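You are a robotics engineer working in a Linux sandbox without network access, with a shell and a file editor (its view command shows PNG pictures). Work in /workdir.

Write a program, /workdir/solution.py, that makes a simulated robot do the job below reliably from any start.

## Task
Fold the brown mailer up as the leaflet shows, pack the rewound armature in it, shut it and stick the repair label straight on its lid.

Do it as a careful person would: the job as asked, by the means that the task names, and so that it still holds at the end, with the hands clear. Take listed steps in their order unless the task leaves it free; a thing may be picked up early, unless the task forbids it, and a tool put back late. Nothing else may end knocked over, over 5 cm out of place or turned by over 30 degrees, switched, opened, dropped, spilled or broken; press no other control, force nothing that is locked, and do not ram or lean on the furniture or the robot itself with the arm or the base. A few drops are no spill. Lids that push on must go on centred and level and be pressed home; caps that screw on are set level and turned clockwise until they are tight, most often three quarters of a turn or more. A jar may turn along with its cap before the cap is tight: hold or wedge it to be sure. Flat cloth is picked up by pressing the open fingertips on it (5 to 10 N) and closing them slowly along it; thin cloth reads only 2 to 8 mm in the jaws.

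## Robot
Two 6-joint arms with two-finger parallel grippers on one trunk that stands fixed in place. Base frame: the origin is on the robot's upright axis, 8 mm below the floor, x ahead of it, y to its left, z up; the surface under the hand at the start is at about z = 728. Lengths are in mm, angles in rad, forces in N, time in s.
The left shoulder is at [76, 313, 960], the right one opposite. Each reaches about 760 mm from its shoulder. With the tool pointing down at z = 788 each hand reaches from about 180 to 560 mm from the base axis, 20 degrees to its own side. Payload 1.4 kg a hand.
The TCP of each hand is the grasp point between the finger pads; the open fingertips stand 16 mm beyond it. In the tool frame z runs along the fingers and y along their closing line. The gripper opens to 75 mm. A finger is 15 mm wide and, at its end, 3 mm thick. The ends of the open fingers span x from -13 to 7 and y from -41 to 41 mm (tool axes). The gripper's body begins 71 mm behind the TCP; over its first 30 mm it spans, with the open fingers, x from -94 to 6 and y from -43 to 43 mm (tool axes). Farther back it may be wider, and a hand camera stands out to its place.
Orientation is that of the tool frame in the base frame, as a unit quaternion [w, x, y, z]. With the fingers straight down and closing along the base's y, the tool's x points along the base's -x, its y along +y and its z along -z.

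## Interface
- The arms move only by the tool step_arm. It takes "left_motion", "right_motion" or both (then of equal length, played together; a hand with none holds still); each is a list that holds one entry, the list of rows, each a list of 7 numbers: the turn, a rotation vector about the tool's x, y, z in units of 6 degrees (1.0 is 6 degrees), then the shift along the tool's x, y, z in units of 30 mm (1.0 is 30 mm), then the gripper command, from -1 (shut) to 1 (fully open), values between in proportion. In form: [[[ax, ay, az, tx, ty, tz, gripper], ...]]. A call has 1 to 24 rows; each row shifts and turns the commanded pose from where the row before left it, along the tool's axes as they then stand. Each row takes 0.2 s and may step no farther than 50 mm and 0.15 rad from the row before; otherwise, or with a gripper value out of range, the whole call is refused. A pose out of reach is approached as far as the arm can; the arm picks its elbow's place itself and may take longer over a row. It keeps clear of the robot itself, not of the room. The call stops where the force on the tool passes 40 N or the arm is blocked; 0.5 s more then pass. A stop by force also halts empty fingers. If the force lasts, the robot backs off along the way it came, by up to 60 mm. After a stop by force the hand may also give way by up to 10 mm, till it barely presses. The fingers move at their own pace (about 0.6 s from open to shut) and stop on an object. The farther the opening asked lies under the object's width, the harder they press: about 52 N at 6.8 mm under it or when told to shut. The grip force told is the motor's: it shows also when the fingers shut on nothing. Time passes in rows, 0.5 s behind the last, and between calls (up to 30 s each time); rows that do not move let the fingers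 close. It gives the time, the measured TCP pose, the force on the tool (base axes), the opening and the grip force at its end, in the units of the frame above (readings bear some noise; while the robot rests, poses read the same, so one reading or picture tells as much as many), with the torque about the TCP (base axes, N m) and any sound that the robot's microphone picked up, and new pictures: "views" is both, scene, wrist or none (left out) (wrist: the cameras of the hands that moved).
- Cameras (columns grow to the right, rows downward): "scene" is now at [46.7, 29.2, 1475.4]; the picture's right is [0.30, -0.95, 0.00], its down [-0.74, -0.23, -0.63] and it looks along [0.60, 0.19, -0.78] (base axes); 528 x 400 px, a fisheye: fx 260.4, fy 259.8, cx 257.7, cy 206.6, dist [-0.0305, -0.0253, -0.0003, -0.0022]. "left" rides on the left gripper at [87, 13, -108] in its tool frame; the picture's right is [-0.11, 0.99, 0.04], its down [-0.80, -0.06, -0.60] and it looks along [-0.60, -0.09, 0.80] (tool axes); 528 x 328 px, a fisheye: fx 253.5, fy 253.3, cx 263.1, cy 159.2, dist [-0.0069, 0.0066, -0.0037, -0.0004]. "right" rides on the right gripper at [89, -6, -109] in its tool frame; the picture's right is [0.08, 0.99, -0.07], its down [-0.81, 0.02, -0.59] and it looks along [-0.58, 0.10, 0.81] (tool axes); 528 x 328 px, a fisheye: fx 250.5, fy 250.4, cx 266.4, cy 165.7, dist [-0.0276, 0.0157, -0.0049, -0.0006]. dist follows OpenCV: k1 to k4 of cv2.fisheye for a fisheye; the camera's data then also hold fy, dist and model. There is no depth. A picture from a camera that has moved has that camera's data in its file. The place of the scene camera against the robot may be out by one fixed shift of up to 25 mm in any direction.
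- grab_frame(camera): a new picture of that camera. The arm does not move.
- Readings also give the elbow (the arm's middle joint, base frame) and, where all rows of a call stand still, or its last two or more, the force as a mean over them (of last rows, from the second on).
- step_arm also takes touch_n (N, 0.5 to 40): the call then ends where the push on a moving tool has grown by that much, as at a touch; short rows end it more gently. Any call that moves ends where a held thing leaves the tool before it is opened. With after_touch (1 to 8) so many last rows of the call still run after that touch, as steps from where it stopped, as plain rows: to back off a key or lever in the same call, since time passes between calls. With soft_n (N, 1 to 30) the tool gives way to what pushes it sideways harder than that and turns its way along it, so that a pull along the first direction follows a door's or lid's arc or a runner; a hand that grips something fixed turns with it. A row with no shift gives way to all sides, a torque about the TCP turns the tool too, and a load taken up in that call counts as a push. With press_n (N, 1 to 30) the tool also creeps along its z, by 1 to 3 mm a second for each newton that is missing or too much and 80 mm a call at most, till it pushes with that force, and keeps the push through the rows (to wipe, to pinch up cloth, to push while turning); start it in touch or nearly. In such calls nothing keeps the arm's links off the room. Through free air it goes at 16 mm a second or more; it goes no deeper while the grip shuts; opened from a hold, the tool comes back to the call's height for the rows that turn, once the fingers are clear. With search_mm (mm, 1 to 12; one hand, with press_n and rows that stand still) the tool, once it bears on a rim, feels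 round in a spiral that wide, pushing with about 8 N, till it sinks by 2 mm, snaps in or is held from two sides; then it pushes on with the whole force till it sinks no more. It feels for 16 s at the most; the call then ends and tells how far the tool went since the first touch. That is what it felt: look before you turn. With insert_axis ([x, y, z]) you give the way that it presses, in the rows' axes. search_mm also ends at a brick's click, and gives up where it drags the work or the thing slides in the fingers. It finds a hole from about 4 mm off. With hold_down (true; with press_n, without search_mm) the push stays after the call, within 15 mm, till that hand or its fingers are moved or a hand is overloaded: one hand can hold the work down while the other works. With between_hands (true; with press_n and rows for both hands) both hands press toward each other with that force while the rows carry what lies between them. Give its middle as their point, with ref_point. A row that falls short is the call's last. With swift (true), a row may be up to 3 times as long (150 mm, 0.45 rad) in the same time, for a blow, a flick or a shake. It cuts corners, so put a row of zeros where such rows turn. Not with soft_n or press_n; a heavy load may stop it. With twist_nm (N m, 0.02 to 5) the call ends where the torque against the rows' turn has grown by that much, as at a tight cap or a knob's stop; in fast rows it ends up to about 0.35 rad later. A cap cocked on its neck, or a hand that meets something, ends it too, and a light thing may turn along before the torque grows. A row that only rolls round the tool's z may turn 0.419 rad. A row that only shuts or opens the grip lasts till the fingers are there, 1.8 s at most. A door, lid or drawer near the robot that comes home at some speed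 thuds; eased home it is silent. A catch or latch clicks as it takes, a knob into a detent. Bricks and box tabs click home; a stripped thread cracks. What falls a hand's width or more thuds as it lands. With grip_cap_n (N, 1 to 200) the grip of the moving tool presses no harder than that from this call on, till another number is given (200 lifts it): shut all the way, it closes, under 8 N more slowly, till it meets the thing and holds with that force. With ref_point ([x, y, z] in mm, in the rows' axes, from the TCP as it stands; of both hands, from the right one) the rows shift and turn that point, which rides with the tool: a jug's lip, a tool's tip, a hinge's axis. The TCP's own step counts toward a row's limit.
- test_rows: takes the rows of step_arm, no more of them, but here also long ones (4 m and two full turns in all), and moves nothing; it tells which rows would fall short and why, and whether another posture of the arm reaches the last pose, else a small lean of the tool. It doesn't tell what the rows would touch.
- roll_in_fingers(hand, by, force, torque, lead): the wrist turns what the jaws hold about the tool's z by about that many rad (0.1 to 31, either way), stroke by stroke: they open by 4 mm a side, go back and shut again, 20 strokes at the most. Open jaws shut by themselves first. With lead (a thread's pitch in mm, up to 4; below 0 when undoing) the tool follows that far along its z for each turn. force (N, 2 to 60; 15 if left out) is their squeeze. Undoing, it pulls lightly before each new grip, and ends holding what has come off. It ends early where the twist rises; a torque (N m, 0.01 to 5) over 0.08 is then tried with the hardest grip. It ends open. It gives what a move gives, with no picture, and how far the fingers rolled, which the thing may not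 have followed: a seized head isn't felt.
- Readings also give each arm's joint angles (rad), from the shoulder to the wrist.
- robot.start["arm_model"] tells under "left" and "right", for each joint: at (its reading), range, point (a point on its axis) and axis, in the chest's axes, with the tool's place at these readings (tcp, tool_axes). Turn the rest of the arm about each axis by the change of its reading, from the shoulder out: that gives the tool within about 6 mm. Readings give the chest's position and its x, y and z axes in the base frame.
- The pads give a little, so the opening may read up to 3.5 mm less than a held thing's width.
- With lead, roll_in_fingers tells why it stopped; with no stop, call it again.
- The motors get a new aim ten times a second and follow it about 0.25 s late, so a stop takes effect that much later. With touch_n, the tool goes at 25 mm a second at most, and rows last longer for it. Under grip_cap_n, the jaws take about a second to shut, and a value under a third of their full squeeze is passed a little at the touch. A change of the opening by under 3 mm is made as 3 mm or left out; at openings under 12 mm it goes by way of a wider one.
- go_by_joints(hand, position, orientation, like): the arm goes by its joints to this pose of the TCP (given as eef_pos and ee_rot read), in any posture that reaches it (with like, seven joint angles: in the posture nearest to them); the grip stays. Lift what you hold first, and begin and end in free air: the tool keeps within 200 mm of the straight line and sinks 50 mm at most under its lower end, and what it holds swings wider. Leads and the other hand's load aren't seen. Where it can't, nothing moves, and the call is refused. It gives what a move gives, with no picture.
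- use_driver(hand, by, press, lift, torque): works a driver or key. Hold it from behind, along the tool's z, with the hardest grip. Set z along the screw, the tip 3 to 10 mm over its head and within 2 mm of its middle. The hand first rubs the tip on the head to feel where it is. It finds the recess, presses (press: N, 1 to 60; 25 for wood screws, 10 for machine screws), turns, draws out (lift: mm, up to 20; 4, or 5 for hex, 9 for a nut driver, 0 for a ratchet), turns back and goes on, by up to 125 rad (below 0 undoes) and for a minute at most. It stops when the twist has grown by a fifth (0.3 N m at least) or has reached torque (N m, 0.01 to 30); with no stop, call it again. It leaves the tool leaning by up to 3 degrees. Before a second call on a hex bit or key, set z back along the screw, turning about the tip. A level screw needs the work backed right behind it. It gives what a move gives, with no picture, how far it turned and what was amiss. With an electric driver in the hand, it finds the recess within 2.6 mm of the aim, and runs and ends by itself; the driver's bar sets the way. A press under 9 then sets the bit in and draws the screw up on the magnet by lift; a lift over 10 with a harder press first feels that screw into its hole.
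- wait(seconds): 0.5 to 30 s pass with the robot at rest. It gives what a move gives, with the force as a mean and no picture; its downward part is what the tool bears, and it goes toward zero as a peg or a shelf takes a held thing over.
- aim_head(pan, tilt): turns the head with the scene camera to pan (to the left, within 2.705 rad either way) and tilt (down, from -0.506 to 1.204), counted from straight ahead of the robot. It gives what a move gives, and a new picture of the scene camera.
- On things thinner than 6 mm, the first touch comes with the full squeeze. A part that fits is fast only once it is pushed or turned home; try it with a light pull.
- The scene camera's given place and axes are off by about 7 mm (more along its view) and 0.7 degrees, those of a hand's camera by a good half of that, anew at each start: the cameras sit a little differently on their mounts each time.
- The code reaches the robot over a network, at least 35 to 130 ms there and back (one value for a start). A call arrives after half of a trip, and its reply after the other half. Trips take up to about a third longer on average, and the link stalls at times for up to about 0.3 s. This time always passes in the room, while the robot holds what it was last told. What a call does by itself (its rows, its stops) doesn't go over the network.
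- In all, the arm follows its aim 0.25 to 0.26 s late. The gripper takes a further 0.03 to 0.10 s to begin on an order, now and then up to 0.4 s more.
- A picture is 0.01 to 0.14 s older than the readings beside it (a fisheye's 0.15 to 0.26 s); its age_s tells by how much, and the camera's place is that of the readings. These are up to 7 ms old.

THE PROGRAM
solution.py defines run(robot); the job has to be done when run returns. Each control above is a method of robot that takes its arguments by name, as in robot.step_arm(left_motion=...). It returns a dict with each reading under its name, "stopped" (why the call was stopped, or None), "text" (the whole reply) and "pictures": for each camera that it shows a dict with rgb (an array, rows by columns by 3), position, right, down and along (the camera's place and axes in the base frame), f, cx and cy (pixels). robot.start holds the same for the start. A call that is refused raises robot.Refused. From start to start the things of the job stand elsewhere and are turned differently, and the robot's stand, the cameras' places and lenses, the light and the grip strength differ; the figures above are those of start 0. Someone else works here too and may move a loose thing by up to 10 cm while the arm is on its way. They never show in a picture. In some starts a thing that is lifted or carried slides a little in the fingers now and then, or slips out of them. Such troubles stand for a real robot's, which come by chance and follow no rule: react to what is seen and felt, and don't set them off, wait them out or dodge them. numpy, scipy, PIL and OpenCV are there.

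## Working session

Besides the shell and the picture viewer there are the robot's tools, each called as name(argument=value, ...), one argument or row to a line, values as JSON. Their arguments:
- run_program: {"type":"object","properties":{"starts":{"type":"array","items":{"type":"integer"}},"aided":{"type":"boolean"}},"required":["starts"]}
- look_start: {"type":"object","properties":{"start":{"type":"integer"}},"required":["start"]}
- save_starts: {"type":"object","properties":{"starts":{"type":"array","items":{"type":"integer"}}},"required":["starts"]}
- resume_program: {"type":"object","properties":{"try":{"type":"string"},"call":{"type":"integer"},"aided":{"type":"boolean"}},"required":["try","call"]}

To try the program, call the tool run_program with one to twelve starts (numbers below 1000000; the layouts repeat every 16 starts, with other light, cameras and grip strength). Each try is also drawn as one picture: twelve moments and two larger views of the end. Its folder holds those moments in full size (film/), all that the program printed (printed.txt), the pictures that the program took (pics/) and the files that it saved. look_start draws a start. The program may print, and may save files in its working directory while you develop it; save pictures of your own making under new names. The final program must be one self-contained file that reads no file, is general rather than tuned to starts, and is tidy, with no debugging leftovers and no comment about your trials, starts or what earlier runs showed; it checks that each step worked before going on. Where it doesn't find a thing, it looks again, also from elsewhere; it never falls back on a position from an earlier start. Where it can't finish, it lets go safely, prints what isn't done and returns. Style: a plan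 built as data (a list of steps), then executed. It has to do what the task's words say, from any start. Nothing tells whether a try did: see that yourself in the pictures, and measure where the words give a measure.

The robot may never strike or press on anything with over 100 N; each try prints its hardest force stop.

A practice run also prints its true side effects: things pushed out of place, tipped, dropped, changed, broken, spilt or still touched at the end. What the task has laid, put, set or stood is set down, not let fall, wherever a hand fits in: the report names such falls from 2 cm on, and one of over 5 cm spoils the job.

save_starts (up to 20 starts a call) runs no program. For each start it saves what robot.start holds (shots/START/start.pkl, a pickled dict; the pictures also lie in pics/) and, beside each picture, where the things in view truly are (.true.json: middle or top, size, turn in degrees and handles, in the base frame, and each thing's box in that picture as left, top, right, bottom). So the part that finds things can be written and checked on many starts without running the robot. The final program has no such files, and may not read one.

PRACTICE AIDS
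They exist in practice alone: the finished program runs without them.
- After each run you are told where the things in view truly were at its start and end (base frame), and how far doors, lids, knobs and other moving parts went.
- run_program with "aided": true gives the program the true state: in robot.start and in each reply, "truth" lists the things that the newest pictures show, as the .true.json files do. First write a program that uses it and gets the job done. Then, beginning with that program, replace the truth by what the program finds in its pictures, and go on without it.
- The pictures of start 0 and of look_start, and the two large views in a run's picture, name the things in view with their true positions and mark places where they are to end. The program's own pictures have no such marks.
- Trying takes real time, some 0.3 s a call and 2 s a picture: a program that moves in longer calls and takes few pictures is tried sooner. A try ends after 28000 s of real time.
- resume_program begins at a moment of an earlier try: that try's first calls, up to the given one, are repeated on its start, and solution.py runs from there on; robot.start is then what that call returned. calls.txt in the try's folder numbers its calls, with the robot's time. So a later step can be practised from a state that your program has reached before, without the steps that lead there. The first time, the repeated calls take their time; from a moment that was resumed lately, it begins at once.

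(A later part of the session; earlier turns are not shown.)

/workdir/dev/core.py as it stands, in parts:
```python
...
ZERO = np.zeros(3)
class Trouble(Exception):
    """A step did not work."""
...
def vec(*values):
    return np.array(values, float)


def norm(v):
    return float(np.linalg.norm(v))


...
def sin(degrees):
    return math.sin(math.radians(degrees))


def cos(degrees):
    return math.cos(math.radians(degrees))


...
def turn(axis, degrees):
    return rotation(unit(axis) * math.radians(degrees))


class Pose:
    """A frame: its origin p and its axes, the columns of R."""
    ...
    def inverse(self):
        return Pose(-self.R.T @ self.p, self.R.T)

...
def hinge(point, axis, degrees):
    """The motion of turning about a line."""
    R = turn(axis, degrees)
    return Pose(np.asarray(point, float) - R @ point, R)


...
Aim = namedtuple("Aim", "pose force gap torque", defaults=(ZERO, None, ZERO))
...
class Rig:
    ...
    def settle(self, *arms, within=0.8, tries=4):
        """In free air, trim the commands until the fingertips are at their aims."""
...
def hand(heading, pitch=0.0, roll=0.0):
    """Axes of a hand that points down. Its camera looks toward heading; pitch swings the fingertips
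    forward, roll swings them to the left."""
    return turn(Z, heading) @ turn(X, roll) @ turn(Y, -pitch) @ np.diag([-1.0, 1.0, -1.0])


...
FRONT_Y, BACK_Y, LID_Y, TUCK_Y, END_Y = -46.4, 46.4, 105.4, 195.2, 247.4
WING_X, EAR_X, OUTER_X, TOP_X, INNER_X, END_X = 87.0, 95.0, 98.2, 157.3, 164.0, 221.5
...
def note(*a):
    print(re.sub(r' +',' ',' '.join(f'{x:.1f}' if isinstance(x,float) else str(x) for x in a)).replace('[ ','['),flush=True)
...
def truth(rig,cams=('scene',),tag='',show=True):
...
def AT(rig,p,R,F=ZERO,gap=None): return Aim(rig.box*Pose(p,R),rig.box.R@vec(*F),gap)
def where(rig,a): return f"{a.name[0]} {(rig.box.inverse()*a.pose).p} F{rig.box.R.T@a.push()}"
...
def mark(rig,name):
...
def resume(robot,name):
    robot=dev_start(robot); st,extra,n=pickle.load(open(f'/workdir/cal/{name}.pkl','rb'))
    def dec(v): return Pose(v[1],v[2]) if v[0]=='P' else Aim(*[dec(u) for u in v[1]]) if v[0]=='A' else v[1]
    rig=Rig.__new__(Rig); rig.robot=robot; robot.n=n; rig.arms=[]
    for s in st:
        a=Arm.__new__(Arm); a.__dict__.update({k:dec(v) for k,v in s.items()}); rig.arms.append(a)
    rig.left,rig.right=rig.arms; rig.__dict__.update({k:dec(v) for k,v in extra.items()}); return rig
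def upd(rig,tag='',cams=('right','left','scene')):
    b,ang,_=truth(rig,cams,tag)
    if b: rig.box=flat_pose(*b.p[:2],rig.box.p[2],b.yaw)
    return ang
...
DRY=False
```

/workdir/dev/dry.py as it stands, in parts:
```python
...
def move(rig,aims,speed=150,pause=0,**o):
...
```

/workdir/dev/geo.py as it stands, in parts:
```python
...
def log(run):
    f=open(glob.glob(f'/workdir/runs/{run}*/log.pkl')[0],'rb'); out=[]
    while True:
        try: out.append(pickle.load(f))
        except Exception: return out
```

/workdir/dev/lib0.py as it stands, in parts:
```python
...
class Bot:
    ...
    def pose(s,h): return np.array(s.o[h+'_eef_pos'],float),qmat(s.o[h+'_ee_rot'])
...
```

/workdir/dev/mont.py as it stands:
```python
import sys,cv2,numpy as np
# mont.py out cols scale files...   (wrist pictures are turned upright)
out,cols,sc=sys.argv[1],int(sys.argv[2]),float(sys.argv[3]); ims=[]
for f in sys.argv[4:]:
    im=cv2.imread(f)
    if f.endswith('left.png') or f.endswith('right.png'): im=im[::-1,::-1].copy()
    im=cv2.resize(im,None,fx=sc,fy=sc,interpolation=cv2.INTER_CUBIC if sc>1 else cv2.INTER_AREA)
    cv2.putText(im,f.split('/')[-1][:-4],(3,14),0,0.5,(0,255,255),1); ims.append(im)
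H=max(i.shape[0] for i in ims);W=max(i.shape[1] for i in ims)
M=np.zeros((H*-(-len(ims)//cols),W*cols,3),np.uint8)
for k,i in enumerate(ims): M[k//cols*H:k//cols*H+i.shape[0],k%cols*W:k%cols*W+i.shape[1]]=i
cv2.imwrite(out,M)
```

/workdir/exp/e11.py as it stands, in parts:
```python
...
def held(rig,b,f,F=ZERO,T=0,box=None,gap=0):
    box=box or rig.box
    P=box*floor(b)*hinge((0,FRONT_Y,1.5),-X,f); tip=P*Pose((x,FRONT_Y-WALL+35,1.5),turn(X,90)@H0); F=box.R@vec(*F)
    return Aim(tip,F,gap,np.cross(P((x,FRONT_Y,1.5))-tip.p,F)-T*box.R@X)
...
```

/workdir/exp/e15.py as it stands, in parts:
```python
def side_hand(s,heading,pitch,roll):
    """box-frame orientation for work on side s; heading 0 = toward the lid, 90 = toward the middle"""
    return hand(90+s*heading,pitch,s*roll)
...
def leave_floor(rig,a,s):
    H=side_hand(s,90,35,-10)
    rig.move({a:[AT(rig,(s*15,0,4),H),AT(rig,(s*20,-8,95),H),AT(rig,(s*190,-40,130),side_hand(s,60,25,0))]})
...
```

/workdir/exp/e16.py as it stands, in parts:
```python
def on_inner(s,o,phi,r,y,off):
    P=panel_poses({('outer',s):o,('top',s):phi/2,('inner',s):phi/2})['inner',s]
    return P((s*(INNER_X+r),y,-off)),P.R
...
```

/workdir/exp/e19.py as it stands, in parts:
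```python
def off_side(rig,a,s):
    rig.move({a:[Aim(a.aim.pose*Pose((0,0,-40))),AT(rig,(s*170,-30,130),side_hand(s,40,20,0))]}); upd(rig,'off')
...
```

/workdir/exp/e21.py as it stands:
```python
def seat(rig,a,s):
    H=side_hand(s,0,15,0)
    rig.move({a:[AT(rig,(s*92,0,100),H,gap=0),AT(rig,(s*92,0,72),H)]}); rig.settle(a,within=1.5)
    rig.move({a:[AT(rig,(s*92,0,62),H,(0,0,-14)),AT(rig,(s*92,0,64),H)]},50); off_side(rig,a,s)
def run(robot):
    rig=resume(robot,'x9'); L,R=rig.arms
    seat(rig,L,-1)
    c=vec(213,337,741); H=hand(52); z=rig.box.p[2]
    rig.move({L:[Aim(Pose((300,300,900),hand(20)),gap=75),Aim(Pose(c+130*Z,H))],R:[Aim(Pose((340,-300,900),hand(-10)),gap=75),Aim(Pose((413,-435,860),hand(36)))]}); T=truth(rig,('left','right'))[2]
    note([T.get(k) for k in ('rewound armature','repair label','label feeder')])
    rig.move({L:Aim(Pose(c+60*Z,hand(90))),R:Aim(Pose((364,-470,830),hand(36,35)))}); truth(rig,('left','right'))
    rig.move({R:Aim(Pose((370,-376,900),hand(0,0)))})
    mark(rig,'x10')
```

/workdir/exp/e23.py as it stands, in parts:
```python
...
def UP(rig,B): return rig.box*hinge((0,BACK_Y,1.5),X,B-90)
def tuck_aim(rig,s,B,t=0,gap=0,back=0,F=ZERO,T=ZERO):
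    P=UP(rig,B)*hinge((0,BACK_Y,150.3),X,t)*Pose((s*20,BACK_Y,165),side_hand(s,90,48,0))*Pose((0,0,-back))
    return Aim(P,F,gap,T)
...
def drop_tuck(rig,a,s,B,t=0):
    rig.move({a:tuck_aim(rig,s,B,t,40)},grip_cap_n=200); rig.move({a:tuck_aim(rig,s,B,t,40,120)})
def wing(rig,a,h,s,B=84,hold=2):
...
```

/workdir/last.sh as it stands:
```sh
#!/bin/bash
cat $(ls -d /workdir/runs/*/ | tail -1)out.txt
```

View /workdir/runs/056_start7/film.png

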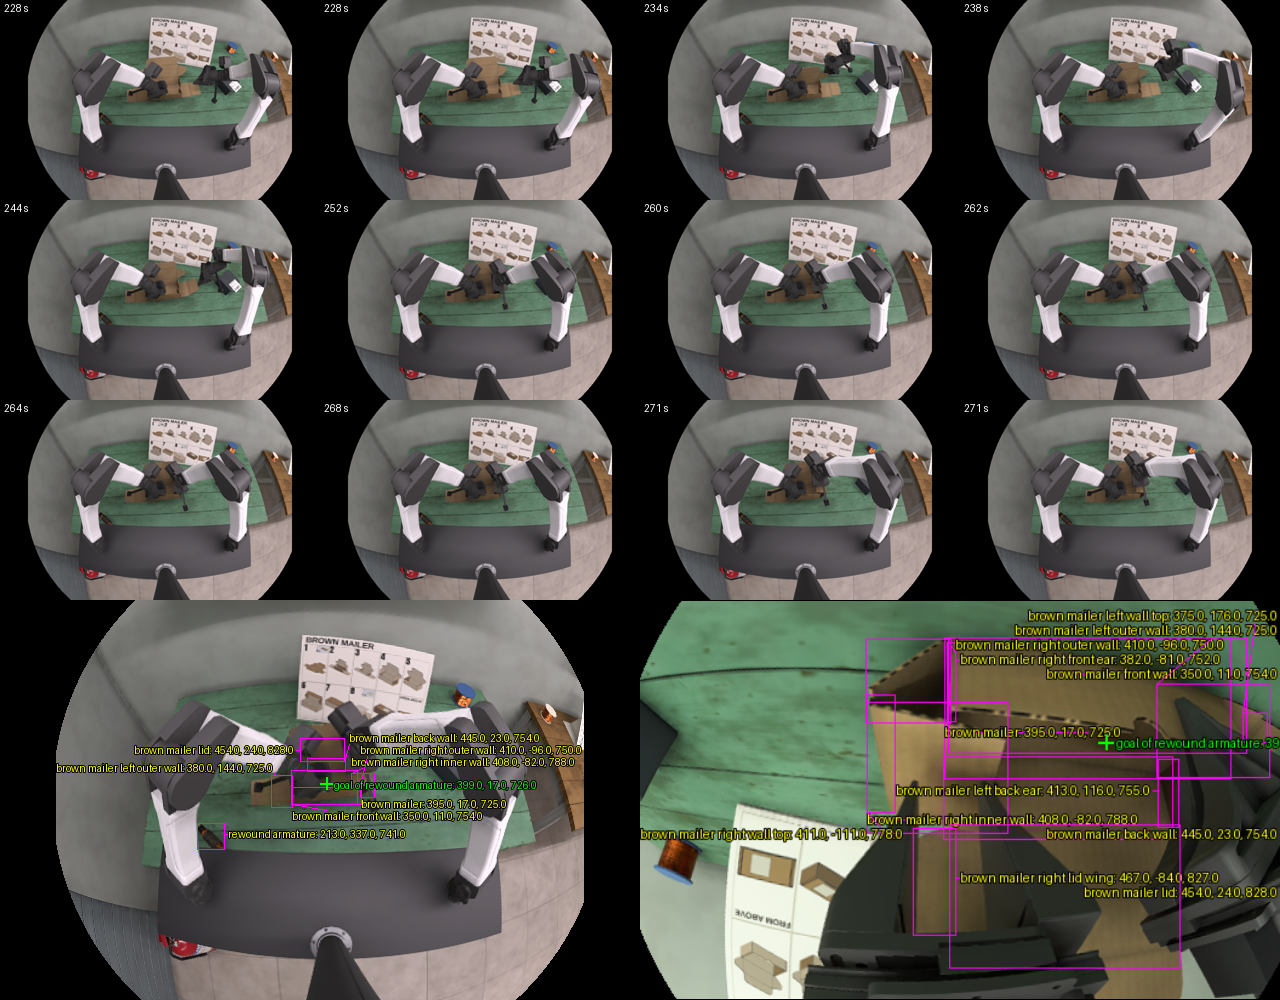

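```bash
cd /workdir && cat > exp/e26.py <<'EOF'
def nudge_front(rig,a,s):
    H=side_hand(s,90,40,0)
    N=lambda f,F=0,dz=0,x=65:Aim(rig.box*hinge((0,FRONT_Y,1.5),-X,f-90)*Pose((s*x,FRONT_Y-6,42+dz),H),rig.box.R@vec(0,F,0),0)
    rig.move({a:[N(80,0,50,120),N(58,0,25),N(58)]}); rig.move({a:N(95,2.5)},80); upd(rig,'nudge')
    rig.move({a:[N(75),N(80,0,50,120),AT(rig,(s*200,-40,130),side_hand(s,40,20,0))]}); upd(rig,'free')
def lid_aim(rig,s,B=90,F=ZERO,gap=0,box=None,back=0):
    box=box or rig.box
    tip=box*hinge((0,BACK_Y,1.5),X,B-90)*Pose((s*68,BACK_Y,80),side_hand(s,90,52,0))*Pose((0,0,-back))
    return Aim(tip,box.R@vec(*F),gap)
def grip_lid(rig,a,s,B):
    rig.move({a:[lid_aim(rig,s,B,gap=55,back=125),lid_aim(rig,s,B,gap=55,back=100)]}); rig.settle(a,within=1.5)
    rig.move({a:lid_aim(rig,s,B,gap=55)},100); rig.move({a:lid_aim(rig,s,B)},400,grip_cap_n=40); note(where(rig,a),a.gap); upd(rig)
    rig.move({a:[lid_aim(rig,s,80,(0,0,-3)),lid_aim(rig,s,91,(0,-1,-10))]},80); note(where(rig,a),a.gap); upd(rig)
def drop_lid(rig,a,s):
    rig.move({a:lid_aim(rig,s,88)}); rig.move({a:lid_aim(rig,s,86,gap=45)},grip_cap_n=200)
    rig.move({a:[lid_aim(rig,s,86,gap=45,back=115),AT(rig,(s*210,-40,140),side_hand(s,40,20,0))]})
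def roll_aim(rig,s,o,phi,r,roll,gap,F):
    k=np.interp(phi,(60,150),(0,1))
    p,R=on_inner(s,o,phi,r,-5+28*k,np.interp(phi,(0,90),(3,0))); H=side_hand(s,0,np.interp(o,(30,80),(5,30))+14*k,roll)
    if gap is None: gap=(100.5-s*p[0])/cos(roll)
    out=H[:,1]*np.sign(H[0,1]*s); F=R@Z*F
    if phi>100: F=F*(0,0,1)
    return AT(rig,p+out*gap/2,H,F,gap)
def palm(rig,a,s):
    H=side_hand(s,0,44,0)
    W=lambda z,gap,N=0:AT(rig,(s*95,23,z),H,(0,0,-N),gap)._replace(torque=rig.box.R@vec(N*58,0,0))
    rig.move({a:W(24,12)},80,pause=1); note(where(rig,a),a.gap); upd(rig)
    for z,N in ((18,0),(14,0),(11,2),(10,8),(9,14)):
        rig.move({a:W(z,12,N)},40); note(where(rig,a),a.gap); upd(rig)
    rig.move({a:[W(14,12),W(16,28),W(50,30)]},100); upd(rig)
def side(rig,a,h,s,hold):
    tilted=rig.box*Pose(5*Z)*hinge((-s*OUTER_X,0,0),-s*Y,3)*hinge((0,BACK_Y,0),-X,8)
    H=side_hand(s,0,5,30)
    rig.move({h:hold(ZERO,tilted),a:[AT(rig,(s*240,-5,90),H,gap=0)]}); upd(rig,'tilt')
    rig.move({a:[AT(rig,(s*240,-5,20),H),AT(rig,(s*238,-5,3),H),AT(rig,(s*215,-5,3),H)]},80)
    def S(o,phi,r):
        aim=roll_aim(rig,s,o,phi,r,33,0,1); return aim._replace(force=aim.force-rig.box.R@X*s*1.5)
    rig.move({a:[S(8,8,50),S(15,14,50),S(25,16,50)],h:[hold((0,0,-6)),hold((s,-1,-12))]},70); upd(rig)
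    P=[(35,10,47,33,0,.5),(50,8,45,35,0,.6),(65,8,42,38,20,.7),(78,8,36,41,50,.8),(90,10,30,41,60,1.5),(90,30,30,41,60,4),(90,50,33,41,None,2.5),(90,65,38,41,None,1.5),(90,90,40,30,None,1.5),(90,112,42,22,None,2),(90,135,42,15,None,2),(90,158,42,4,None,2)]
    for Q in (P[:8],P[8:11],P[11:]):
        A=[roll_aim(rig,s,*p) for p in Q]
        rig.move({a:A,h:[hold(vec(0,-1,-12)-.7*(rig.box.R.T@u.force)*X) for u in A]},70); note(where(rig,a)); upd(rig)
    mark(rig,'low%d'%s); palm(rig,a,s)
def run(robot):
    rig=resume(robot,'x5'); L,R=rig.arms
    nudge_front(rig,R,1); leave_floor(rig,L,-1); A=upd(rig); grip_lid(rig,L,-1,72 if DRY else A['B']); mark(rig,'y1')
    side(rig,R,L,1,lambda F,box=None:lid_aim(rig,-1,91,F,box=box)); mark(rig,'y2')
EOF
./build.sh exp/e9.py exp/e15.py exp/e16.py exp/e18.py exp/e19.py exp/e21.py exp/e23.py exp/e26.py && python3 dev/dry.py
```

```text
(no output)
```

resume_program(
  try="038_start7",
  call=187,
  aided=true,
)

```text
start 7: the program ran to its end; ended at 266 s after 75 calls; force stops 0; side effects: post box lid is still touched; post box left dust is still touched; picture: runs/059_start7/film.png
truly, at the start (base frame, mm): brown mailer middle [335.0, 4.0, 724.0], turned -75.0 degrees; rewound armature middle [213.0, 337.0, 741.0], turned 52.0 degrees; brown mailer inside top [339.0, 5.0, 726.0], turned -75.0 degrees; repair label middle [413.0, -435.0, 798.0], turned -54.0 degrees; brown mailer left back ear middle [378.0, 134.0, 724.0], turned to 0.0 degrees (shut 90.0, open 0.0); brown mailer left outer wall middle [302.0, 128.0, 724.0], turned to -0.0 degrees (shut 90.0, open 0.0); brown mailer left wall top middle [294.0, 160.0, 724.0], turned to -0.0 degrees (shut 90.0, open 0.0); brown mailer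 left lid wing middle [453.0, 147.0, 724.0], turned to 0.0 degrees (shut 90.0, open 0.0); brown mailer left inner wall middle [286.0, 191.0, 724.0], turned to -0.0 degrees (shut 90.0, open 0.0); brown mailer back wall middle [408.0, 24.0, 724.0], turned to -0.0 degrees (shut 90.0, open 0.0); brown mailer right inner wall middle [383.0, -182.0, 724.0], turned to -0.0 degrees (shut 90.0, open 0.0); brown mailer left front ear middle [234.0, 97.0, 724.0], turned to -0.0 degrees (shut 90.0, open 0.0); brown mailer right wall top middle [375.0, -151.0, 724.0], turned to -0.0 degrees (shut 90.0, open 0.0); brown mailer lid middle [480.0, 42.0, 724.0], turned to -0.0 degrees (shut 90.0, open 0.0); brown mailer right outer wall middle [367.0, -119.0, 724.0], turned to -0.0 degrees (shut 90.0, open 0.0); brown mailer right front ear middle [292.0, -126.0, 724.0], turned to -0.0 degrees (shut 90.0, open 0.0)
truly, at the end (base frame, mm): brown mailer middle [397.0, 10.0, 725.0], turned -83.0 degrees; rewound armature middle [213.0, 337.0, 741.0], turned 52.0 degrees; brown mailer inside top [401.0, 11.0, 726.0], turned -83.0 degrees; brown mailer right wall top middle [409.0, -84.0, 785.0], turned to 70.1 degrees (shut 90.0, open 0.0); brown mailer left lid wing middle [428.0, 124.0, 828.0], turned to 0.7 degrees (shut 90.0, open 0.0); brown mailer right inner wall middle [409.0, -79.0, 757.0], turned to 106.9 degrees (shut 90.0, open 0.0); brown mailer right outer wall middle [410.0, -87.0, 754.0], turned to 89.7 degrees (shut 90.0, open 0.0); brown mailer right front ear middle [381.0, -87.0, 754.0], turned to 89.5 degrees (shut 90.0, open 0.0); brown mailer right lid wing middle [455.0, -91.0, 828.0], turned to 0.5 degrees (shut 90.0, open 0.0); brown mailer left back ear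 middle [411.0, 109.0, 752.0], turned to 85.5 degrees (shut 90.0, open 0.0); brown mailer lid middle [442.0, 16.0, 828.0], turned to 0.5 degrees (shut 90.0, open 0.0); brown mailer left front ear middle [357.0, 99.0, 754.0], turned to 97.0 degrees (shut 90.0, open 0.0); brown mailer back wall middle [443.0, 16.0, 754.0], turned to 90.7 degrees (shut 90.0, open 0.0); brown mailer left outer wall middle [381.0, 137.0, 725.0], turned to 0.9 degrees (shut 90.0, open 0.0); brown mailer front wall middle [349.0, 4.0, 754.0], turned to 86.3 degrees (shut 90.0, open 0.0); brown mailer tuck flap middle [440.0, 16.0, 899.0], turned to 0.9 degrees (shut 90.0, open 0.0)
truly, parts that move: brown mailer left back ear turns from 90 (shut) to 0 (open) degrees: 0 at the start, -17.8 to 146.4 on the way, 85.5 at the end; brown mailer left outer wall turns from 90 (shut) to 0 (open) degrees: -0 at the start, -0 to 1.8 on the way, 0.9 at the end; brown mailer left wall top turns from 90 (shut) to 0 (open) degrees: -0 at the start, -1.5 to 0.4 on the way, 0.4 at the end; brown mailer left lid wing turns from 90 (shut) to 0 (open) degrees: 0 at the start, 0 to 1.5 on the way, 0.7 at the end; brown mailer left inner wall turns from 90 (shut) to 0 (open) degrees: -0 at the start, -0.3 to -0 on the way, -0.3 at the end; brown mailer back wall turns from 90 (shut) to 0 (open) degrees: -0 at the start, -0 to 144.2 on the way, 90.7 at the end; brown mailer right inner wall turns from 90 (shut) to 0 (open) degrees: -0 at the start, -0 to 106.9 on the way, 106.9 at the end; brown mailer left front ear turns from 90 (shut) to 0 (open) degrees: -0 at the start, -20.2 to 165.3 on the way, 97 at the end
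```

```bash
cd /workdir && ./last.sh
```

```text
#192 nudge B=72 F=93 Lbe=85 Lfe=97 Rbe=84 Rfe=100 box=(399, 6, 724, -83, 0)
#196 free F=86
#200 
l [-68.6 71.9 76.8] F[1.3 0.1 -1.6] 2.3
#208 box=(399, 5, 727, -83, 2)
l [-70.8 44.3 79.1] F[1.1 -0.6 -10.4] 2.3
#212 B=90 box=(399, 5, 725, -83, 0)
MARK y1 212
#216 tilt B=81 box=(397, 6, 730, -83, 3)
#221 B=89 Ri=8 Ro=25 Rt=9 box=(397, 10, 725, -83, 0)
r [83.3 -8.4 61.4] F[-1.4 0.6 -2.1]
#225 Rbe=90 Ri=12 Ro=90 Rt=56
r [81. 14.6 26.7] F[-0.3 2. -3.5]
#229 Rfe=96 Ri=39 Rt=97
r [86.6 18.7 19.8] F[0. 1.6 -2.3]
#233 Rfe=91 Ri=61
MARK low1 233
STOPPED stopped in row 3 (right hand): the held thing left the tool; the commanded pose is now the measured one []
r [95.4 19.9 21.4] F[0.5 0.8 0.5] 12.2
#238 Rfe=89 Ri=105 Rt=70
r [95.4 20.7 19.8] F[0.2 3.8 -4.8] 12.2
#242 
r [94.7 22.1 17.8] F[0. 4.2 -5.8] 12.2
#246 
r [95.2 23.6 15. ] F[0.1 3.6 -6.8] 11.8
#250 
r [95.6 23.3 10.2] F[0.2 2.9 -9.3] 11.8
#254 
r [96.3 22.9 10.1] F[0.3 5.4 -16.4] 11.8
#258 
#262 
MARK y2 262
```

```bash
cd /workdir && ls runs/059_start7/pics | grep png | tail -12 | tr '\n' ' '; python3 dev/mont.py tmp/m.png 2 1.5 runs/059_start7/pics/*2[67][0-9]_left.png 2>/dev/null; ls runs/059_start7/pics/*left.png | tail -3; python3 dev/mont.py tmp/m.png 2 1.5 $(ls runs/059_start7/pics/*left.png | tail -2 | head -1) $(ls runs/059_start7/pics/*right.png | tail -2 | head -1)
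```

```text
277_right.png 278_left.png 279_scene.png 281_right.png 282_left.png 283_scene.png 285_right.png 286_left.png 287_scene.png 289_right.png 290_left.png 291_scene.png runs/059_start7/pics/282_left.png
runs/059_start7/pics/286_left.png
runs/059_start7/pics/290_left.png
```

View /workdir/tmp/m.png

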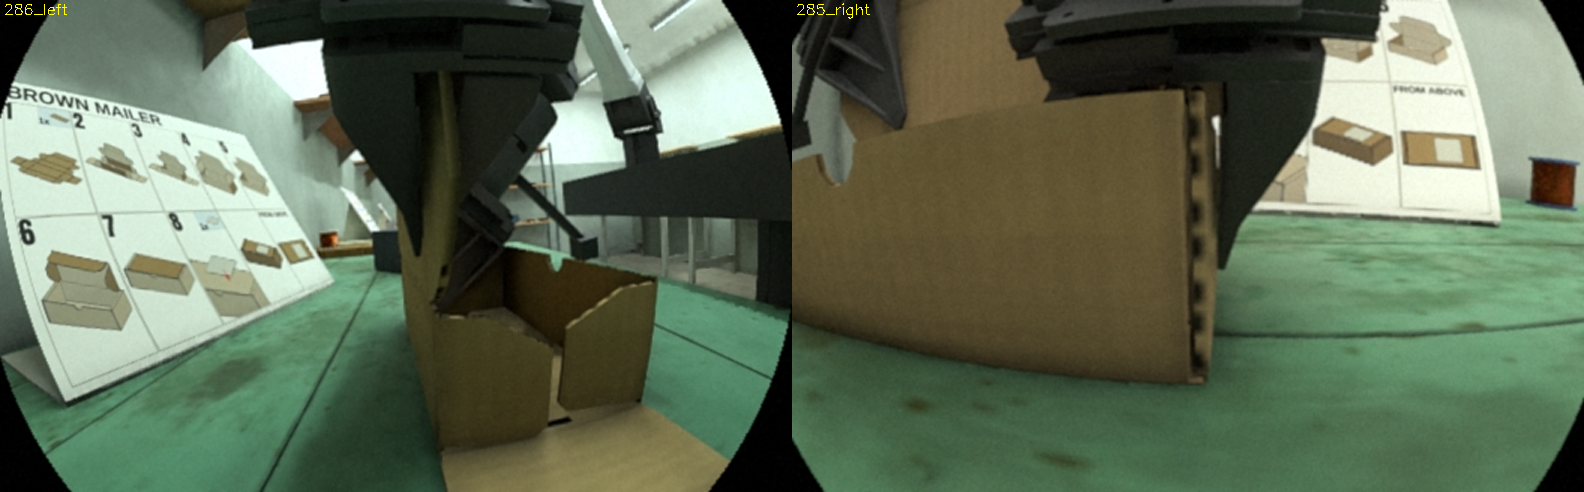

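```bash
cd /workdir && cat > dev/tab.py <<'EOF'
import sys; sys.path.insert(0,'/workdir/dev')
from geo import *
import math
for run,side in [a.split(':') for a in sys.argv[1:]]:
    last=None; S={}; out=[]
    for k,(n,kw,o,tag) in enumerate(log(run)):
        for t in o.get('truth',[]) if isinstance(o,dict) else []:
            for key,nm in (('o','outer wall'),('t','wall top'),('i','inner wall')):
                if t['name']==f'brown mailer {side} {nm}': S[key]=t['now']
        if len(S)==3 and n=='grab_frame' and kw['camera']=='scene' and S['t']>30:
            o_,t_,i_=[math.radians(S[c]) for c in 'oti']
            x=98.2+59.1*math.cos(o_)+6.7*math.cos(o_+t_)+60.5*math.cos(o_+t_+i_); z=1.5+59.1*math.sin(o_)+6.7*math.sin(o_+t_)+60.5*math.sin(o_+t_+i_)
            out.append(f"{S['o']}/{S['t']}/{S['i']}({x:.1f},{z:.1f})")
    print(run,side,' '.join(out))
EOF
python3 dev/tab.py 044:right 045:left 046:left 047:left 048:left 049:left 050:left 051:left 055:right 056:right 059:right
```

```text
044 right 90.8/52.2/11.8(37.3,90.4) 90.7/77.5/11.1(30.4,62.7) 90.3/86.1/46.3(46.7,20.0) 90.0/88.4/63.7(63.2,7.3) 90.5/71.7/100.3(83.4,2.7) 90.4/76.4/103.9(92.0,1.6) 89.7/76.2/102.9(90.7,1.7)
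045 left 90.6/53.2/12.1(36.9,89.3) 90.6/77.3/11.3(30.5,62.8) 90.3/89.0/40.7(44.8,21.8) 90.1/89.8/62.7(63.6,6.9) 90.5/74.5/95.2(80.9,2.7) 90.4/69.1/110.9(91.9,2.4) 88.7/70.3/93.8(75.4,5.2) 51.5/49.2/56.7(77.9,77.6) 51.4/49.1/56.6(78.1,77.8)
046 left 90.6/86.6/76.4(73.8,2.9) 90.6/86.5/76.5(73.8,2.9) 90.6/86.3/76.8(73.9,2.9) 88.6/86.3/71.2(68.5,5.9) 61.2/62.1/53.8(62.6,62.0) 51.6/49.1/43.0(84.9,90.2) 51.5/49.1/43.0(85.1,90.2)
047 left 89.9/90.1/66.9(67.9,5.0) 90.4/68.8/111.3(92.1,2.5) 90.4/68.9/111.2(92.0,2.5) 88.8/68.6/96.7(76.7,5.0) 50.7/51.8/67.8(74.5,64.0) 49.6/49.7/62.6(77.9,71.9) 49.6/49.7/62.5(77.9,72.0)
048 left 89.9/90.0/65.8(66.7,5.5) 90.4/69.9/110.2(92.0,2.4) 90.4/69.9/110.2(92.0,2.4) 89.8/69.7/108.7(90.2,2.5) 89.8/70.5/107.8(90.1,2.4) 89.8/69.8/108.2(89.8,2.5) 89.8/69.8/108.0(89.6,2.5)
049 left 89.7/70.2/107.6(89.6,2.5) 89.7/70.6/107.1(89.5,2.4) 89.6/71.0/106.7(89.4,2.4) 90.0/69.0/111.0(91.9,2.5) 89.8/75.6/104.6(91.9,1.8) 89.7/75.3/103.8(90.8,1.8) 89.7/75.3/103.8(90.8,1.8) 89.7/75.3/103.8(90.8,1.8) 89.7/75.3/103.8(90.8,1.8) 89.7/75.3/103.8(90.8,1.8) 89.7/75.3/103.8(90.8,1.8) 89.7/75.3/103.8(90.8,1.8)
050 left 90.4/68.8/111.2(91.9,2.5) 90.4/68.7/111.3(92.0,2.5) 89.7/70.4/106.6(88.7,2.5) 90.4/69.4/110.7(92.0,2.4) 90.4/69.6/110.4(91.9,2.4)
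051 left 90.4/68.7/111.3(92.0,2.5) 89.8/74.8/105.4(91.9,1.9) 89.7/79.2/101.1(91.9,1.4) 89.6/79.0/100.2(90.8,1.4) 89.6/79.0/100.2(90.8,1.4) 89.6/79.0/100.2(90.8,1.4) 89.6/79.0/100.2(90.8,1.4)
055 right 90.0/68.6/111.4(92.0,2.5) 90.1/67.1/112.8(91.9,2.7) 61.4/39.5/66.7(66.1,73.0) 51.2/38.2/64.1(81.2,81.3) 50.0/38.2/64.3(82.7,81.4) 50.0/38.2/64.1(82.8,81.6) 51.2/38.2/64.1(81.2,81.3) 50.7/38.1/63.9(82.0,81.7) 50.5/38.0/63.8(82.4,81.9) 50.4/38.0/63.8(82.5,82.0) 50.4/38.0/63.8(82.5,82.0) 50.4/38.0/63.8(82.5,82.0) 50.4/38.0/63.8(82.5,82.0) 50.4/38.0/63.8(82.5,82.0) 50.4/38.0/63.8(82.5,82.0) 43.2/38.1/64.1(92.5,82.9) 43.2/38.1/64.1(92.5,82.9)
056 right 89.7/69.9/87.0(68.2,7.4) 90.1/68.5/111.5(92.0,2.5) 90.0/68.0/112.0(92.0,2.6) 90.1/67.2/112.7(91.9,2.7) 90.1/67.4/112.6(92.0,2.7) 58.7/40.8/68.6(68.6,71.1)
059 right 90.4/56.7/12.0(35.6,85.8) 90.4/97.6/39.1(50.0,15.3) 89.6/98.0/61.6(70.5,3.2) 89.7/70.5/105.7(87.9,2.5) 90.0/70.0/106.3(88.0,2.5) 90.0/70.1/106.4(88.2,2.5) 89.7/70.5/106.7(88.9,2.5) 89.9/70.3/106.9(88.9,2.4) 89.9/70.3/106.9(88.9,2.4) 89.7/70.1/106.9(88.7,2.5)
```

```bash
cd /workdir
cat > exp/e27.py <<'EOF'
def roll_aim(rig,s,o,phi,r,roll,gap,F):
    p,R=on_inner(s,o,phi,r,0,np.interp(phi,(0,90),(3,0))); H=side_hand(s,0,np.interp(o,(30,80),(5,32)),roll)
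    if gap is None: gap=(100.5-s*p[0])/cos(roll)
    out=H[:,1]*np.sign(H[0,1]*s); F=R@Z*F
    if phi>100: F=F*(0,0,1)
    return AT(rig,p+out*gap/2,H,F,gap)
def latch(rig,a,h,s,hold):
    H=side_hand(s,0,32,-2)
    W=lambda z,gap,x=95,F=ZERO:AT(rig,(s*x,0,z),H,F,gap)
    rig.move({a:W(22,0)},100,grip_cap_n=20,pause=2); note(where(rig,a),a.gap)
    rig.move({a:[W(20,0,96,(s*5,0,0)),W(20,16,98,(s*5,0,0))],h:hold((-4*s,-1,-12))},100,grip_cap_n=200); note(where(rig,a),a.gap); upd(rig)
    rig.move({a:W(10,16,98,(s*5,0,-6))},30); note(where(rig,a),a.gap); upd(rig)
    rig.move({a:[W(12,16,96),W(14,26),W(75,30)],h:hold((0,-1,-8))},100); upd(rig)
    H=side_hand(s,0,25,0)
    rig.move({a:[AT(rig,(s*92,-8,78),H,gap=30),AT(rig,(s*92,-8,75),H,gap=0)]}); rig.settle(a,within=1.5)
    rig.move({a:[AT(rig,(s*92,-8,63),H,(0,0,-14)),AT(rig,(s*92,-8,66),H)]},50); off_side(rig,a,s)
def side(rig,a,h,s,hold):
    tilted=rig.box*Pose(5*Z)*hinge((-s*OUTER_X,0,0),-s*Y,3)*hinge((0,BACK_Y,0),-X,8)
    H=side_hand(s,0,5,30)
    rig.move({h:hold(ZERO,tilted),a:[AT(rig,(s*240,-5,90),H,gap=0)]}); upd(rig,'tilt')
    rig.move({a:[AT(rig,(s*240,-5,20),H),AT(rig,(s*238,-5,3),H),AT(rig,(s*215,-5,3),H)]},80)
    def S(o,phi,r):
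        aim=roll_aim(rig,s,o,phi,r,33,0,1); return aim._replace(force=aim.force-rig.box.R@X*s*1.5)
    rig.move({a:[S(8,8,50),S(15,14,50),S(25,16,50)],h:[hold((0,0,-6)),hold((s,-1,-12))]},70); upd(rig)
    P=[(35,10,47,33,0,.5),(50,8,45,35,0,.6),(65,8,42,38,20,.7),(78,8,36,41,50,.8),(90,10,30,41,60,1.5),(90,30,30,41,60,4),(90,50,33,41,None,2.5),(90,65,38,41,None,1.5),(90,90,40,30,None,1.5),(90,112,42,22,None,2),(90,135,45,15,None,2),(90,158,48,4,None,2)]
    A=[roll_aim(rig,s,*p) for p in P]
    rig.move({a:A,h:[hold(vec(0,-1,-12)-.7*(rig.box.R.T@u.force)*X) for u in A]},70); note(where(rig,a)); upd(rig)
    rig.robot.wait(seconds=6)
    mark(rig,'low%d'%s); latch(rig,a,h,s,hold)
    if _ALL.get('Ro' if s>0 else 'Lo',90)<85: raise Trouble('open')
def run(robot):
    rig=resume(robot,'y1'); L,R=rig.arms
    side(rig,R,L,1,lambda F,box=None:lid_aim(rig,-1,91,F,box=box))
    drop_lid(rig,L,-1); A=upd(rig,'free'); grip_lid(rig,R,1,A['B'])
    side(rig,L,R,-1,lambda F,box=None:lid_aim(rig,1,91,F,box=box)); mark(rig,'y2')
    wing(rig,L,R,-1,90)
EOF
./build.sh exp/e9.py exp/e15.py exp/e16.py exp/e18.py exp/e19.py exp/e21.py exp/e23.py exp/e26.py exp/e27.py && python3 dev/dry.py
```

```text
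(no output)
```

resume_program(
  try="059_start7",
  call=212,
  aided=true,
)

```text
start 7: the program ran to its end; ended at 349 s after 118 calls; force stops 0; side effects: post box lid is still touched; post box right dust is still touched; picture: runs/060_start7/film.png
truly, at the start (base frame, mm): brown mailer middle [335.0, 4.0, 724.0], turned -75.0 degrees; rewound armature middle [213.0, 337.0, 741.0], turned 52.0 degrees; brown mailer inside top [339.0, 5.0, 726.0], turned -75.0 degrees; repair label middle [413.0, -435.0, 798.0], turned -54.0 degrees; brown mailer left back ear middle [378.0, 134.0, 724.0], turned to 0.0 degrees (shut 90.0, open 0.0); brown mailer left outer wall middle [302.0, 128.0, 724.0], turned to -0.0 degrees (shut 90.0, open 0.0); brown mailer left wall top middle [294.0, 160.0, 724.0], turned to -0.0 degrees (shut 90.0, open 0.0); brown mailer left lid wing middle [453.0, 147.0, 724.0], turned to 0.0 degrees (shut 90.0, open 0.0); brown mailer left inner wall middle [286.0, 191.0, 724.0], turned to -0.0 degrees (shut 90.0, open 0.0); brown mailer back wall middle [408.0, 24.0, 724.0], turned to -0.0 degrees (shut 90.0, open 0.0); brown mailer right inner wall middle [383.0, -182.0, 724.0], turned to -0.0 degrees (shut 90.0, open 0.0); brown mailer left front ear middle [234.0, 97.0, 724.0], turned to -0.0 degrees (shut 90.0, open 0.0); brown mailer right wall top middle [375.0, -151.0, 724.0], turned to -0.0 degrees (shut 90.0, open 0.0); brown mailer lid middle [480.0, 42.0, 724.0], turned to -0.0 degrees (shut 90.0, open 0.0); brown mailer right outer wall middle [367.0, -119.0, 724.0], turned to -0.0 degrees (shut 90.0, open 0.0); brown mailer right front ear middle [292.0, -126.0, 724.0], turned to -0.0 degrees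 (shut 90.0, open 0.0)
truly, at the end (base frame, mm): brown mailer middle [395.0, 12.0, 725.0], turned -87.0 degrees; rewound armature middle [213.0, 337.0, 741.0], turned 52.0 degrees; brown mailer inside top [399.0, 12.0, 727.0], turned -87.0 degrees; repair label middle [413.0, -435.0, 798.0], turned -54.0 degrees; brown mailer right lid wing middle [447.0, -94.0, 828.0], turned to -0.0 degrees (shut 90.0, open 0.0); brown mailer right wall top middle [400.0, -83.0, 784.0], turned to 94.5 degrees (shut 90.0, open 0.0); brown mailer right inner wall middle [400.0, -79.0, 755.0], turned to 84.8 degrees (shut 90.0, open 0.0); brown mailer right outer wall middle [400.0, -87.0, 755.0], turned to 89.5 degrees (shut 90.0, open 0.0); brown mailer lid middle [442.0, 14.0, 828.0], turned to 0.5 degrees (shut 90.0, open 0.0); brown mailer back wall middle [442.0, 14.0, 754.0], turned to 90.2 degrees (shut 90.0, open 0.0); brown mailer left lid wing middle [417.0, 96.0, 828.0], turned to 99.8 degrees (shut 90.0, open 0.0); brown mailer tuck flap middle [443.0, 14.0, 899.0], turned to -1.5 degrees (shut 90.0, open 0.0); brown mailer left wall top middle [391.0, 107.0, 784.0], turned to 94.0 degrees (shut 90.0, open 0.0); brown mailer front wall middle [349.0, 10.0, 755.0], turned to 89.4 degrees (shut 90.0, open 0.0); brown mailer left outer wall middle [390.0, 110.0, 755.0], turned to 89.5 degrees (shut 90.0, open 0.0); brown mailer left inner wall middle [391.0, 103.0, 755.0], turned to 85.3 degrees (shut 90.0, open 0.0)
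truly, parts that move: brown mailer left back ear turns from 90 (shut) to 0 (open) degrees: 0 at the start, 0 to 89.8 on the way, 89.8 at the end; brown mailer left outer wall turns from 90 (shut) to 0 (open) degrees: -0 at the start, -0 to 90.4 on the way, 89.5 at the end; brown mailer left wall top turns from 90 (shut) to 0 (open) degrees: -0 at the start, -0.2 to 98.8 on the way, 94 at the end; brown mailer left lid wing turns from 90 (shut) to 0 (open) degrees: 0 at the start, 0 to 172 on the way, 99.8 at the end; brown mailer left inner wall turns from 90 (shut) to 0 (open) degrees: -0 at the start, -0.3 to 105.3 on the way, 85.3 at the end; brown mailer back wall turns from 90 (shut) to 0 (open) degrees: -0 at the start, -0 to 90.3 on the way, 90.2 at the end; brown mailer right inner wall turns from 90 (shut) to 0 (open) degrees: -0 at the start, -0 to 106.2 on the way, 84.8 at the end; brown mailer left front ear turns from 90 (shut) to 0 (open) degrees: -0 at the start, -0 to 97 on the way, 89.4 at the end
```

```bash
cd /workdir && ./last.sh
```

```text
#216 tilt B=81 F=86 Lbe=85 Lfe=97 box=(397, 6, 730, -83, 3)
#221 B=88 Rbe=84 Ri=9 Ro=25 Rt=10 box=(398, 10, 725, -83, 1) lid=3
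r [85.8 2.8 19.9] F[0. 0.4 -2.6]
#226 Rbe=89 Rfe=93 Ri=58 Ro=90 Rt=98
MARK low1 227
r [91.3 1.8 22.6] F[0.9 -0.9 1.8] 14.4
r [101.7 4.4 22.2] F[4. -0.1 -1.2] 16.0
#232 Rfe=89 Ri=106 Rt=74 box=(396, 10, 725, -83, 0)
r [102.7 -2.5 5.2] F[4.6 -0.4 -5.1] 16.0
#236 F=88 Ri=99 Rt=81 heard: click
#240 Ri=97 lid=1
#250 off Rt=94
#256 free Ri=84 box=(397, 8, 724, -84, 0)
r [67. 49.3 81.2] F[-0.4 -0.1 -1.3] 2.3
#266 B=90 Rw=3 box=(399, 10, 725, -84, 1)
r [69. 46. 79.4] F[-0.2 -0.8 -9.9] 2.3
#270 Rw=1 box=(399, 12, 725, -84, 0)
#274 tilt box=(396, 12, 736, -84, 7) lid=-1
#279 Li=8 Lo=27 Lt=8 box=(396, 10, 725, -85, 1) lid=1
l [-86.1 1.7 19.7] F[0.1 0.8 -3.3]
#284 Lbe=89 Lfe=94 Li=57 Lo=90 Lt=98 box=(398, 10, 725, -85, 0)
MARK low-1 285
l [-92.7 0.6 22.6] F[-0.6 0.4 -0.7] 13.3
l [-102.3 1.9 21.3] F[-3.9 0.5 -1.6] 16.3
#290 Lfe=89 Li=105 Lt=74
l [-102.4 -4.3 5.2] F[-4.9 0.1 -5.6] 16.3
#294 Li=98 Lt=81 heard: click
#298 
#308 off Lt=94 box=(400, 12, 725, -87, 0)
MARK y2 308
l [-112.7 31.6 106.3] F[2. -0.4 0.1] 32.7
#313 Li=85 Lw=50 box=(395, 12, 725, -86, 0)
l [-73.3 43.2 109.9] F[2.9 1. -0.5] 34.6
#317 Lw=135 box=(393, 12, 725, -86, 0)
l [-62. 55.2 110. ] F[2.8 2.6 -0.9] 22.8
#321 Lw=172 box=(395, 12, 725, -87, 0)
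6.8
#325 
#330 free Lw=99
```

```bash
cd /workdir
cat > exp/e28.py <<'EOF'
def pack(rig,c,yaw,lean):
    L=rig.left; H=turn(Y,lean)@hand(yaw); G=Pose(c+H@vec(0,0,9),H)
    rig.move({L:[Aim(G*Pose((0,0,-70)),gap=62),Aim(G*Pose((0,0,-35)))]}); rig.settle(L,within=1.5); rig.move({L:Aim(G)},80)
    rig.move({L:Aim(G,gap=0)},400,grip_cap_n=200); note(L.gap); g=L.gap+8
    rig.move({L:[Aim(Pose(G.p+vec(10,0,40),H),4*Z),Aim(Pose(G.p+vec(60,0,110),H),4*Z)]},100); note(where(rig,L),L.gap)
    pitch=math.degrees(math.asin(H[:,2]@vec(cos(yaw),sin(yaw),0)))
    def P(z,y=0,roll=10,w=4,gap=None,x=0):
        K=hand(0,pitch,roll); return AT(rig,vec(x,y,z)+K@vec(0,0,9),K,(0,0,w),gap)
    rig.move({L:[P(130,-40,x=-150),P(120,-25),P(90,-5)]}); rig.settle(L,within=1.2); note(where(rig,L),L.gap); upd(rig)
    rig.move({L:[P(24),P(20,w=0)]},60); note(where(rig,L)); upd(rig); rig.move({L:P(21,w=0,gap=g)},60); rig.move({L:[P(60,-5,w=0),P(110,-25,w=0),AT(rig,(-190,-40,150),hand(30))]})
    t=truth(rig,('left','scene'))[2].get('rewound armature'); A=upd(rig)
    if t: note(rig.box.inverse()(t['centre']),t['yaw']-rig.box.yaw)
    return A
def grip_tuck(rig,a,s,B=90):
    rig.move({a:[tuck_aim(rig,s,B,0,40,120),tuck_aim(rig,s,B,0,40,70)]}); rig.settle(a,within=1.5)
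    rig.move({a:tuck_aim(rig,s,B,0,40)},100); rig.move({a:tuck_aim(rig,s,B)},400,grip_cap_n=30); note(where(rig,a),a.gap); upd(rig)
def wing(rig,a,h,s,B=90,hold=3):
    U=UP(rig,B); H=side_hand(s,90,48,0); held=h.aim
    def W(w,M=0,r=36,off=2,dz=0,gap=None):
        n=vec(s*sin(w),cos(w),0); p=vec(s*WING_X,BACK_Y,108+dz)+r*vec(s*cos(w),-sin(w),0)+off*n
        if gap is None: gap=max(0,BACK_Y+3-p[1])
        return Aim(U*Pose(p+Y*gap/2+s*X*5,H),U.R@(-n*M/r),gap)
    def go(P,v=80):
        A=[W(*p) for p in P]
        rig.move({a:A,h:[held._replace(force=-.7*u.force-4*Z,torque=-.7*np.cross(u.pose.p-held.pose.p,u.force)*Z) for u in A]},v); note(where(rig,a),a.gap); return upd(rig)
    rig.move({a:[W(-10,0,120,2,50),W(-15,0,60),W(-15,0,36)]})
    go([(0,0,36,5),(15,120,36,5),(30,80,36,4),(60,70),(90,80),(120,90)]); go([(140,90)])
    rig.robot.wait(seconds=hold); upd(rig)
    rig.move({a:[W(120),W(90),W(70),W(40,0,90,2,40)],h:held}); return upd(rig,'free')
def front_aim(rig,s,F=ZERO,gap=0,back=0):
    return Aim(rig.box*Pose((s*55,FRONT_Y,32),side_hand(s,90,35,0))*Pose((0,0,-back)),rig.box.R@vec(*F),gap)
def LID(lam,t=None):
    P=hinge((0,BACK_Y,60.5),X,lam)
    return P if t is None else P*hinge((0,BACK_Y,150.3),X,t)
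def fold_tuck(rig,a,h,s):
    rig.move({h:[AT(rig,(-s*190,-50,130),side_hand(-s,60,30,0),gap=24),front_aim(rig,-s,gap=24,back=55)]}); rig.settle(h,within=1.5)
    rig.move({h:front_aim(rig,-s,gap=24)},80); rig.move({h:front_aim(rig,-s)},grip_cap_n=30); rig.move({h:front_aim(rig,-s,(0,0,-10))}); note(h.gap); upd(rig)
    def T(lam,t,M=0,N=0,Ml=0,gap=0,back=0):
        P=rig.box*LID(lam,t)*Pose((s*20,BACK_Y,165),side_hand(s,90,48,0))*Pose((0,0,-back)); F=rig.box.R@LID(lam).R@vec(0,(M-Ml)/90,-N)
        return Aim(P,F,gap,rig.box.R@X*M+np.cross((rig.box*LID(lam))((s*20,BACK_Y,150.3))-P.p,F))
    for P in ([(0,15,250,5),(0,30,200,5),(0,60,170,4)],[(0,90,200,4),(0,112,230,4)]):
        rig.move({a:[T(*p) for p in P]},120); note(where(rig,a)); upd(rig)
    rig.robot.wait(seconds=6)
    rig.move({a:[T(0,80,50,4),T(20,65,0,6,280),T(35,60,0,5,170),T(50,58,0,4,170)]},100); upd(rig); rig.robot.wait(seconds=3)
    rig.move({a:[T(28,62),T(25,62,gap=30)]},grip_cap_n=200); rig.move({a:T(25,62,gap=30,back=110)}); upd(rig,'free')
    rig.move({h:[front_aim(rig,-s),front_aim(rig,-s,gap=24)]},grip_cap_n=200); rig.move({h:[front_aim(rig,-s,gap=24,back=50),AT(rig,(-s*190,-70,110),side_hand(-s,60,30,0))],a:AT(rig,(s*160,-40,190),side_hand(s,90,30,0))}); return upd(rig)
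def wedge(rig,s,lam,t,r1,r2,off=1.5,M=0):
    p1=LID(lam)((s*25,BACK_Y+off,150.3-r1)); p2=LID(lam,t)((s*25,BACK_Y+off,150.3+r2)); c=p1-p2
    H=turn(X,math.degrees(math.atan2(c[2],c[1])))@side_hand(s,90,25,0)
    return AT(rig,(p1+p2)/2-2*H[:,2],H,LID(lam).R@Y*-M/80,norm(c))
def shut(rig,a,s,A):
    l0,t0=(22,62) if DRY else (A['lid'],A['tuck'])
    rig.move({a:[AT(rig,(s*60,0,200),side_hand(s,90,25,0),gap=60),wedge(rig,s,l0,t0,18,38,12)]}); rig.settle(a,within=1.5)
    for P in ([(l0,t0,20,38),(35,66,25,38,1.5,80),(45,75,30,36,1.5,140)],[(48,95,32,34,1.5,150),(50,116,32,32,1.5,150)],[(62,116,32,32,1.5,170)],[(70,108,30,20,1.5,200)]):
        rig.move({a:[wedge(rig,s,*p) for p in P]},60); note(where(rig,a),a.gap); upd(rig)
    mark(rig,'y5')
    H=side_hand(s,90,25,0)
    D=lambda lam,N,r=25,off=4:AT(rig,LID(lam)((s*25,BACK_Y+off,150.3-r))-Y*20,H,(0,0,-N),40)
    rig.move({a:[D(72,3),D(80,4)]},60); upd(rig)
    E=lambda z,N,gap=0:AT(rig,(s*25,-25,z),H,(0,0,-N),gap)
    rig.move({a:[E(105,0,40),E(105,0),E(80,2),E(66,6)]},60); note(where(rig,a)); upd(rig)
    rig.move({a:E(62,12)},60); note(where(rig,a)); rig.robot.wait(seconds=8); upd(rig)
    rig.move({a:[E(66,0),E(130,0)]},60); upd(rig,'free'); rig.robot.wait(seconds=10); upd(rig)
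def run(robot):
    rig=resume(robot,'y2'); L,R=rig.arms
    drop_lid(rig,R,1); rig.move({L:[Aim(Pose((340,300,860),hand(0)),gap=75)]}); upd(rig)
    pack(rig,vec(213,337,741),52,15); mark(rig,'y3')
    grip_tuck(rig,R,1); wing(rig,L,R,-1); drop_tuck(rig,R,1,90); upd(rig)
    grip_tuck(rig,L,-1); wing(rig,R,L,1)
    A=fold_tuck(rig,L,R,-1); mark(rig,'y4')
    shut(rig,L,-1,A); mark(rig,'y6')
EOF
./build.sh exp/e9.py exp/e15.py exp/e16.py exp/e18.py exp/e19.py exp/e21.py exp/e23.py exp/e26.py exp/e27.py exp/e28.py && python3 dev/dry.py
```

```text
pack 895 left 1/2 (1, ['plate 7']) 
pack 895 left 1/1 (0, ['plate 0']) 
pack 896 left 1/1 (0, ['plate 0']) 
pack 897 left 1/2 (0, ['plate 11']) 
fold_tuck 934 left 2/2 (0, ['UNREACHED 11deg 1mm q=[ 37.  37. 151. -86.  81. -92.]']) (1, ['UNREACHED 27deg 2mm q=[  34.   39.  150.  -86.   73. -110.]'])
fold_tuck 936 left 4/4 (0, ['UNREACHED 3deg 0mm q=[ 37.  36. 151. -86.  80. -85.]']) (3, ['UNREACHED 32deg 2mm q=[ 51.  38. 159. -86.  96. -99.]', 'plate -11'])
fold_tuck 937 left 2/2 (0, ['UNREACHED 14deg 1mm q=[ 44.  34. 157. -86.  88. -90.]', 'plate 9']) (1, ['UNREACHED 12deg 1mm q=[ 43.  34. 157. -86.  87. -88.]', 'plate 12'])
fold_tuck 937 left 1/1 (0, ['UNREACHED 25deg 4mm q=[ 62.  25. 173. -86. 125. -78.]', 'plate -13']) 
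shut 945 left 1/2 (1, ['UNREACHED 2deg 0mm q=[ 27.  55.  49.  86.  53. -57.]']) 
```

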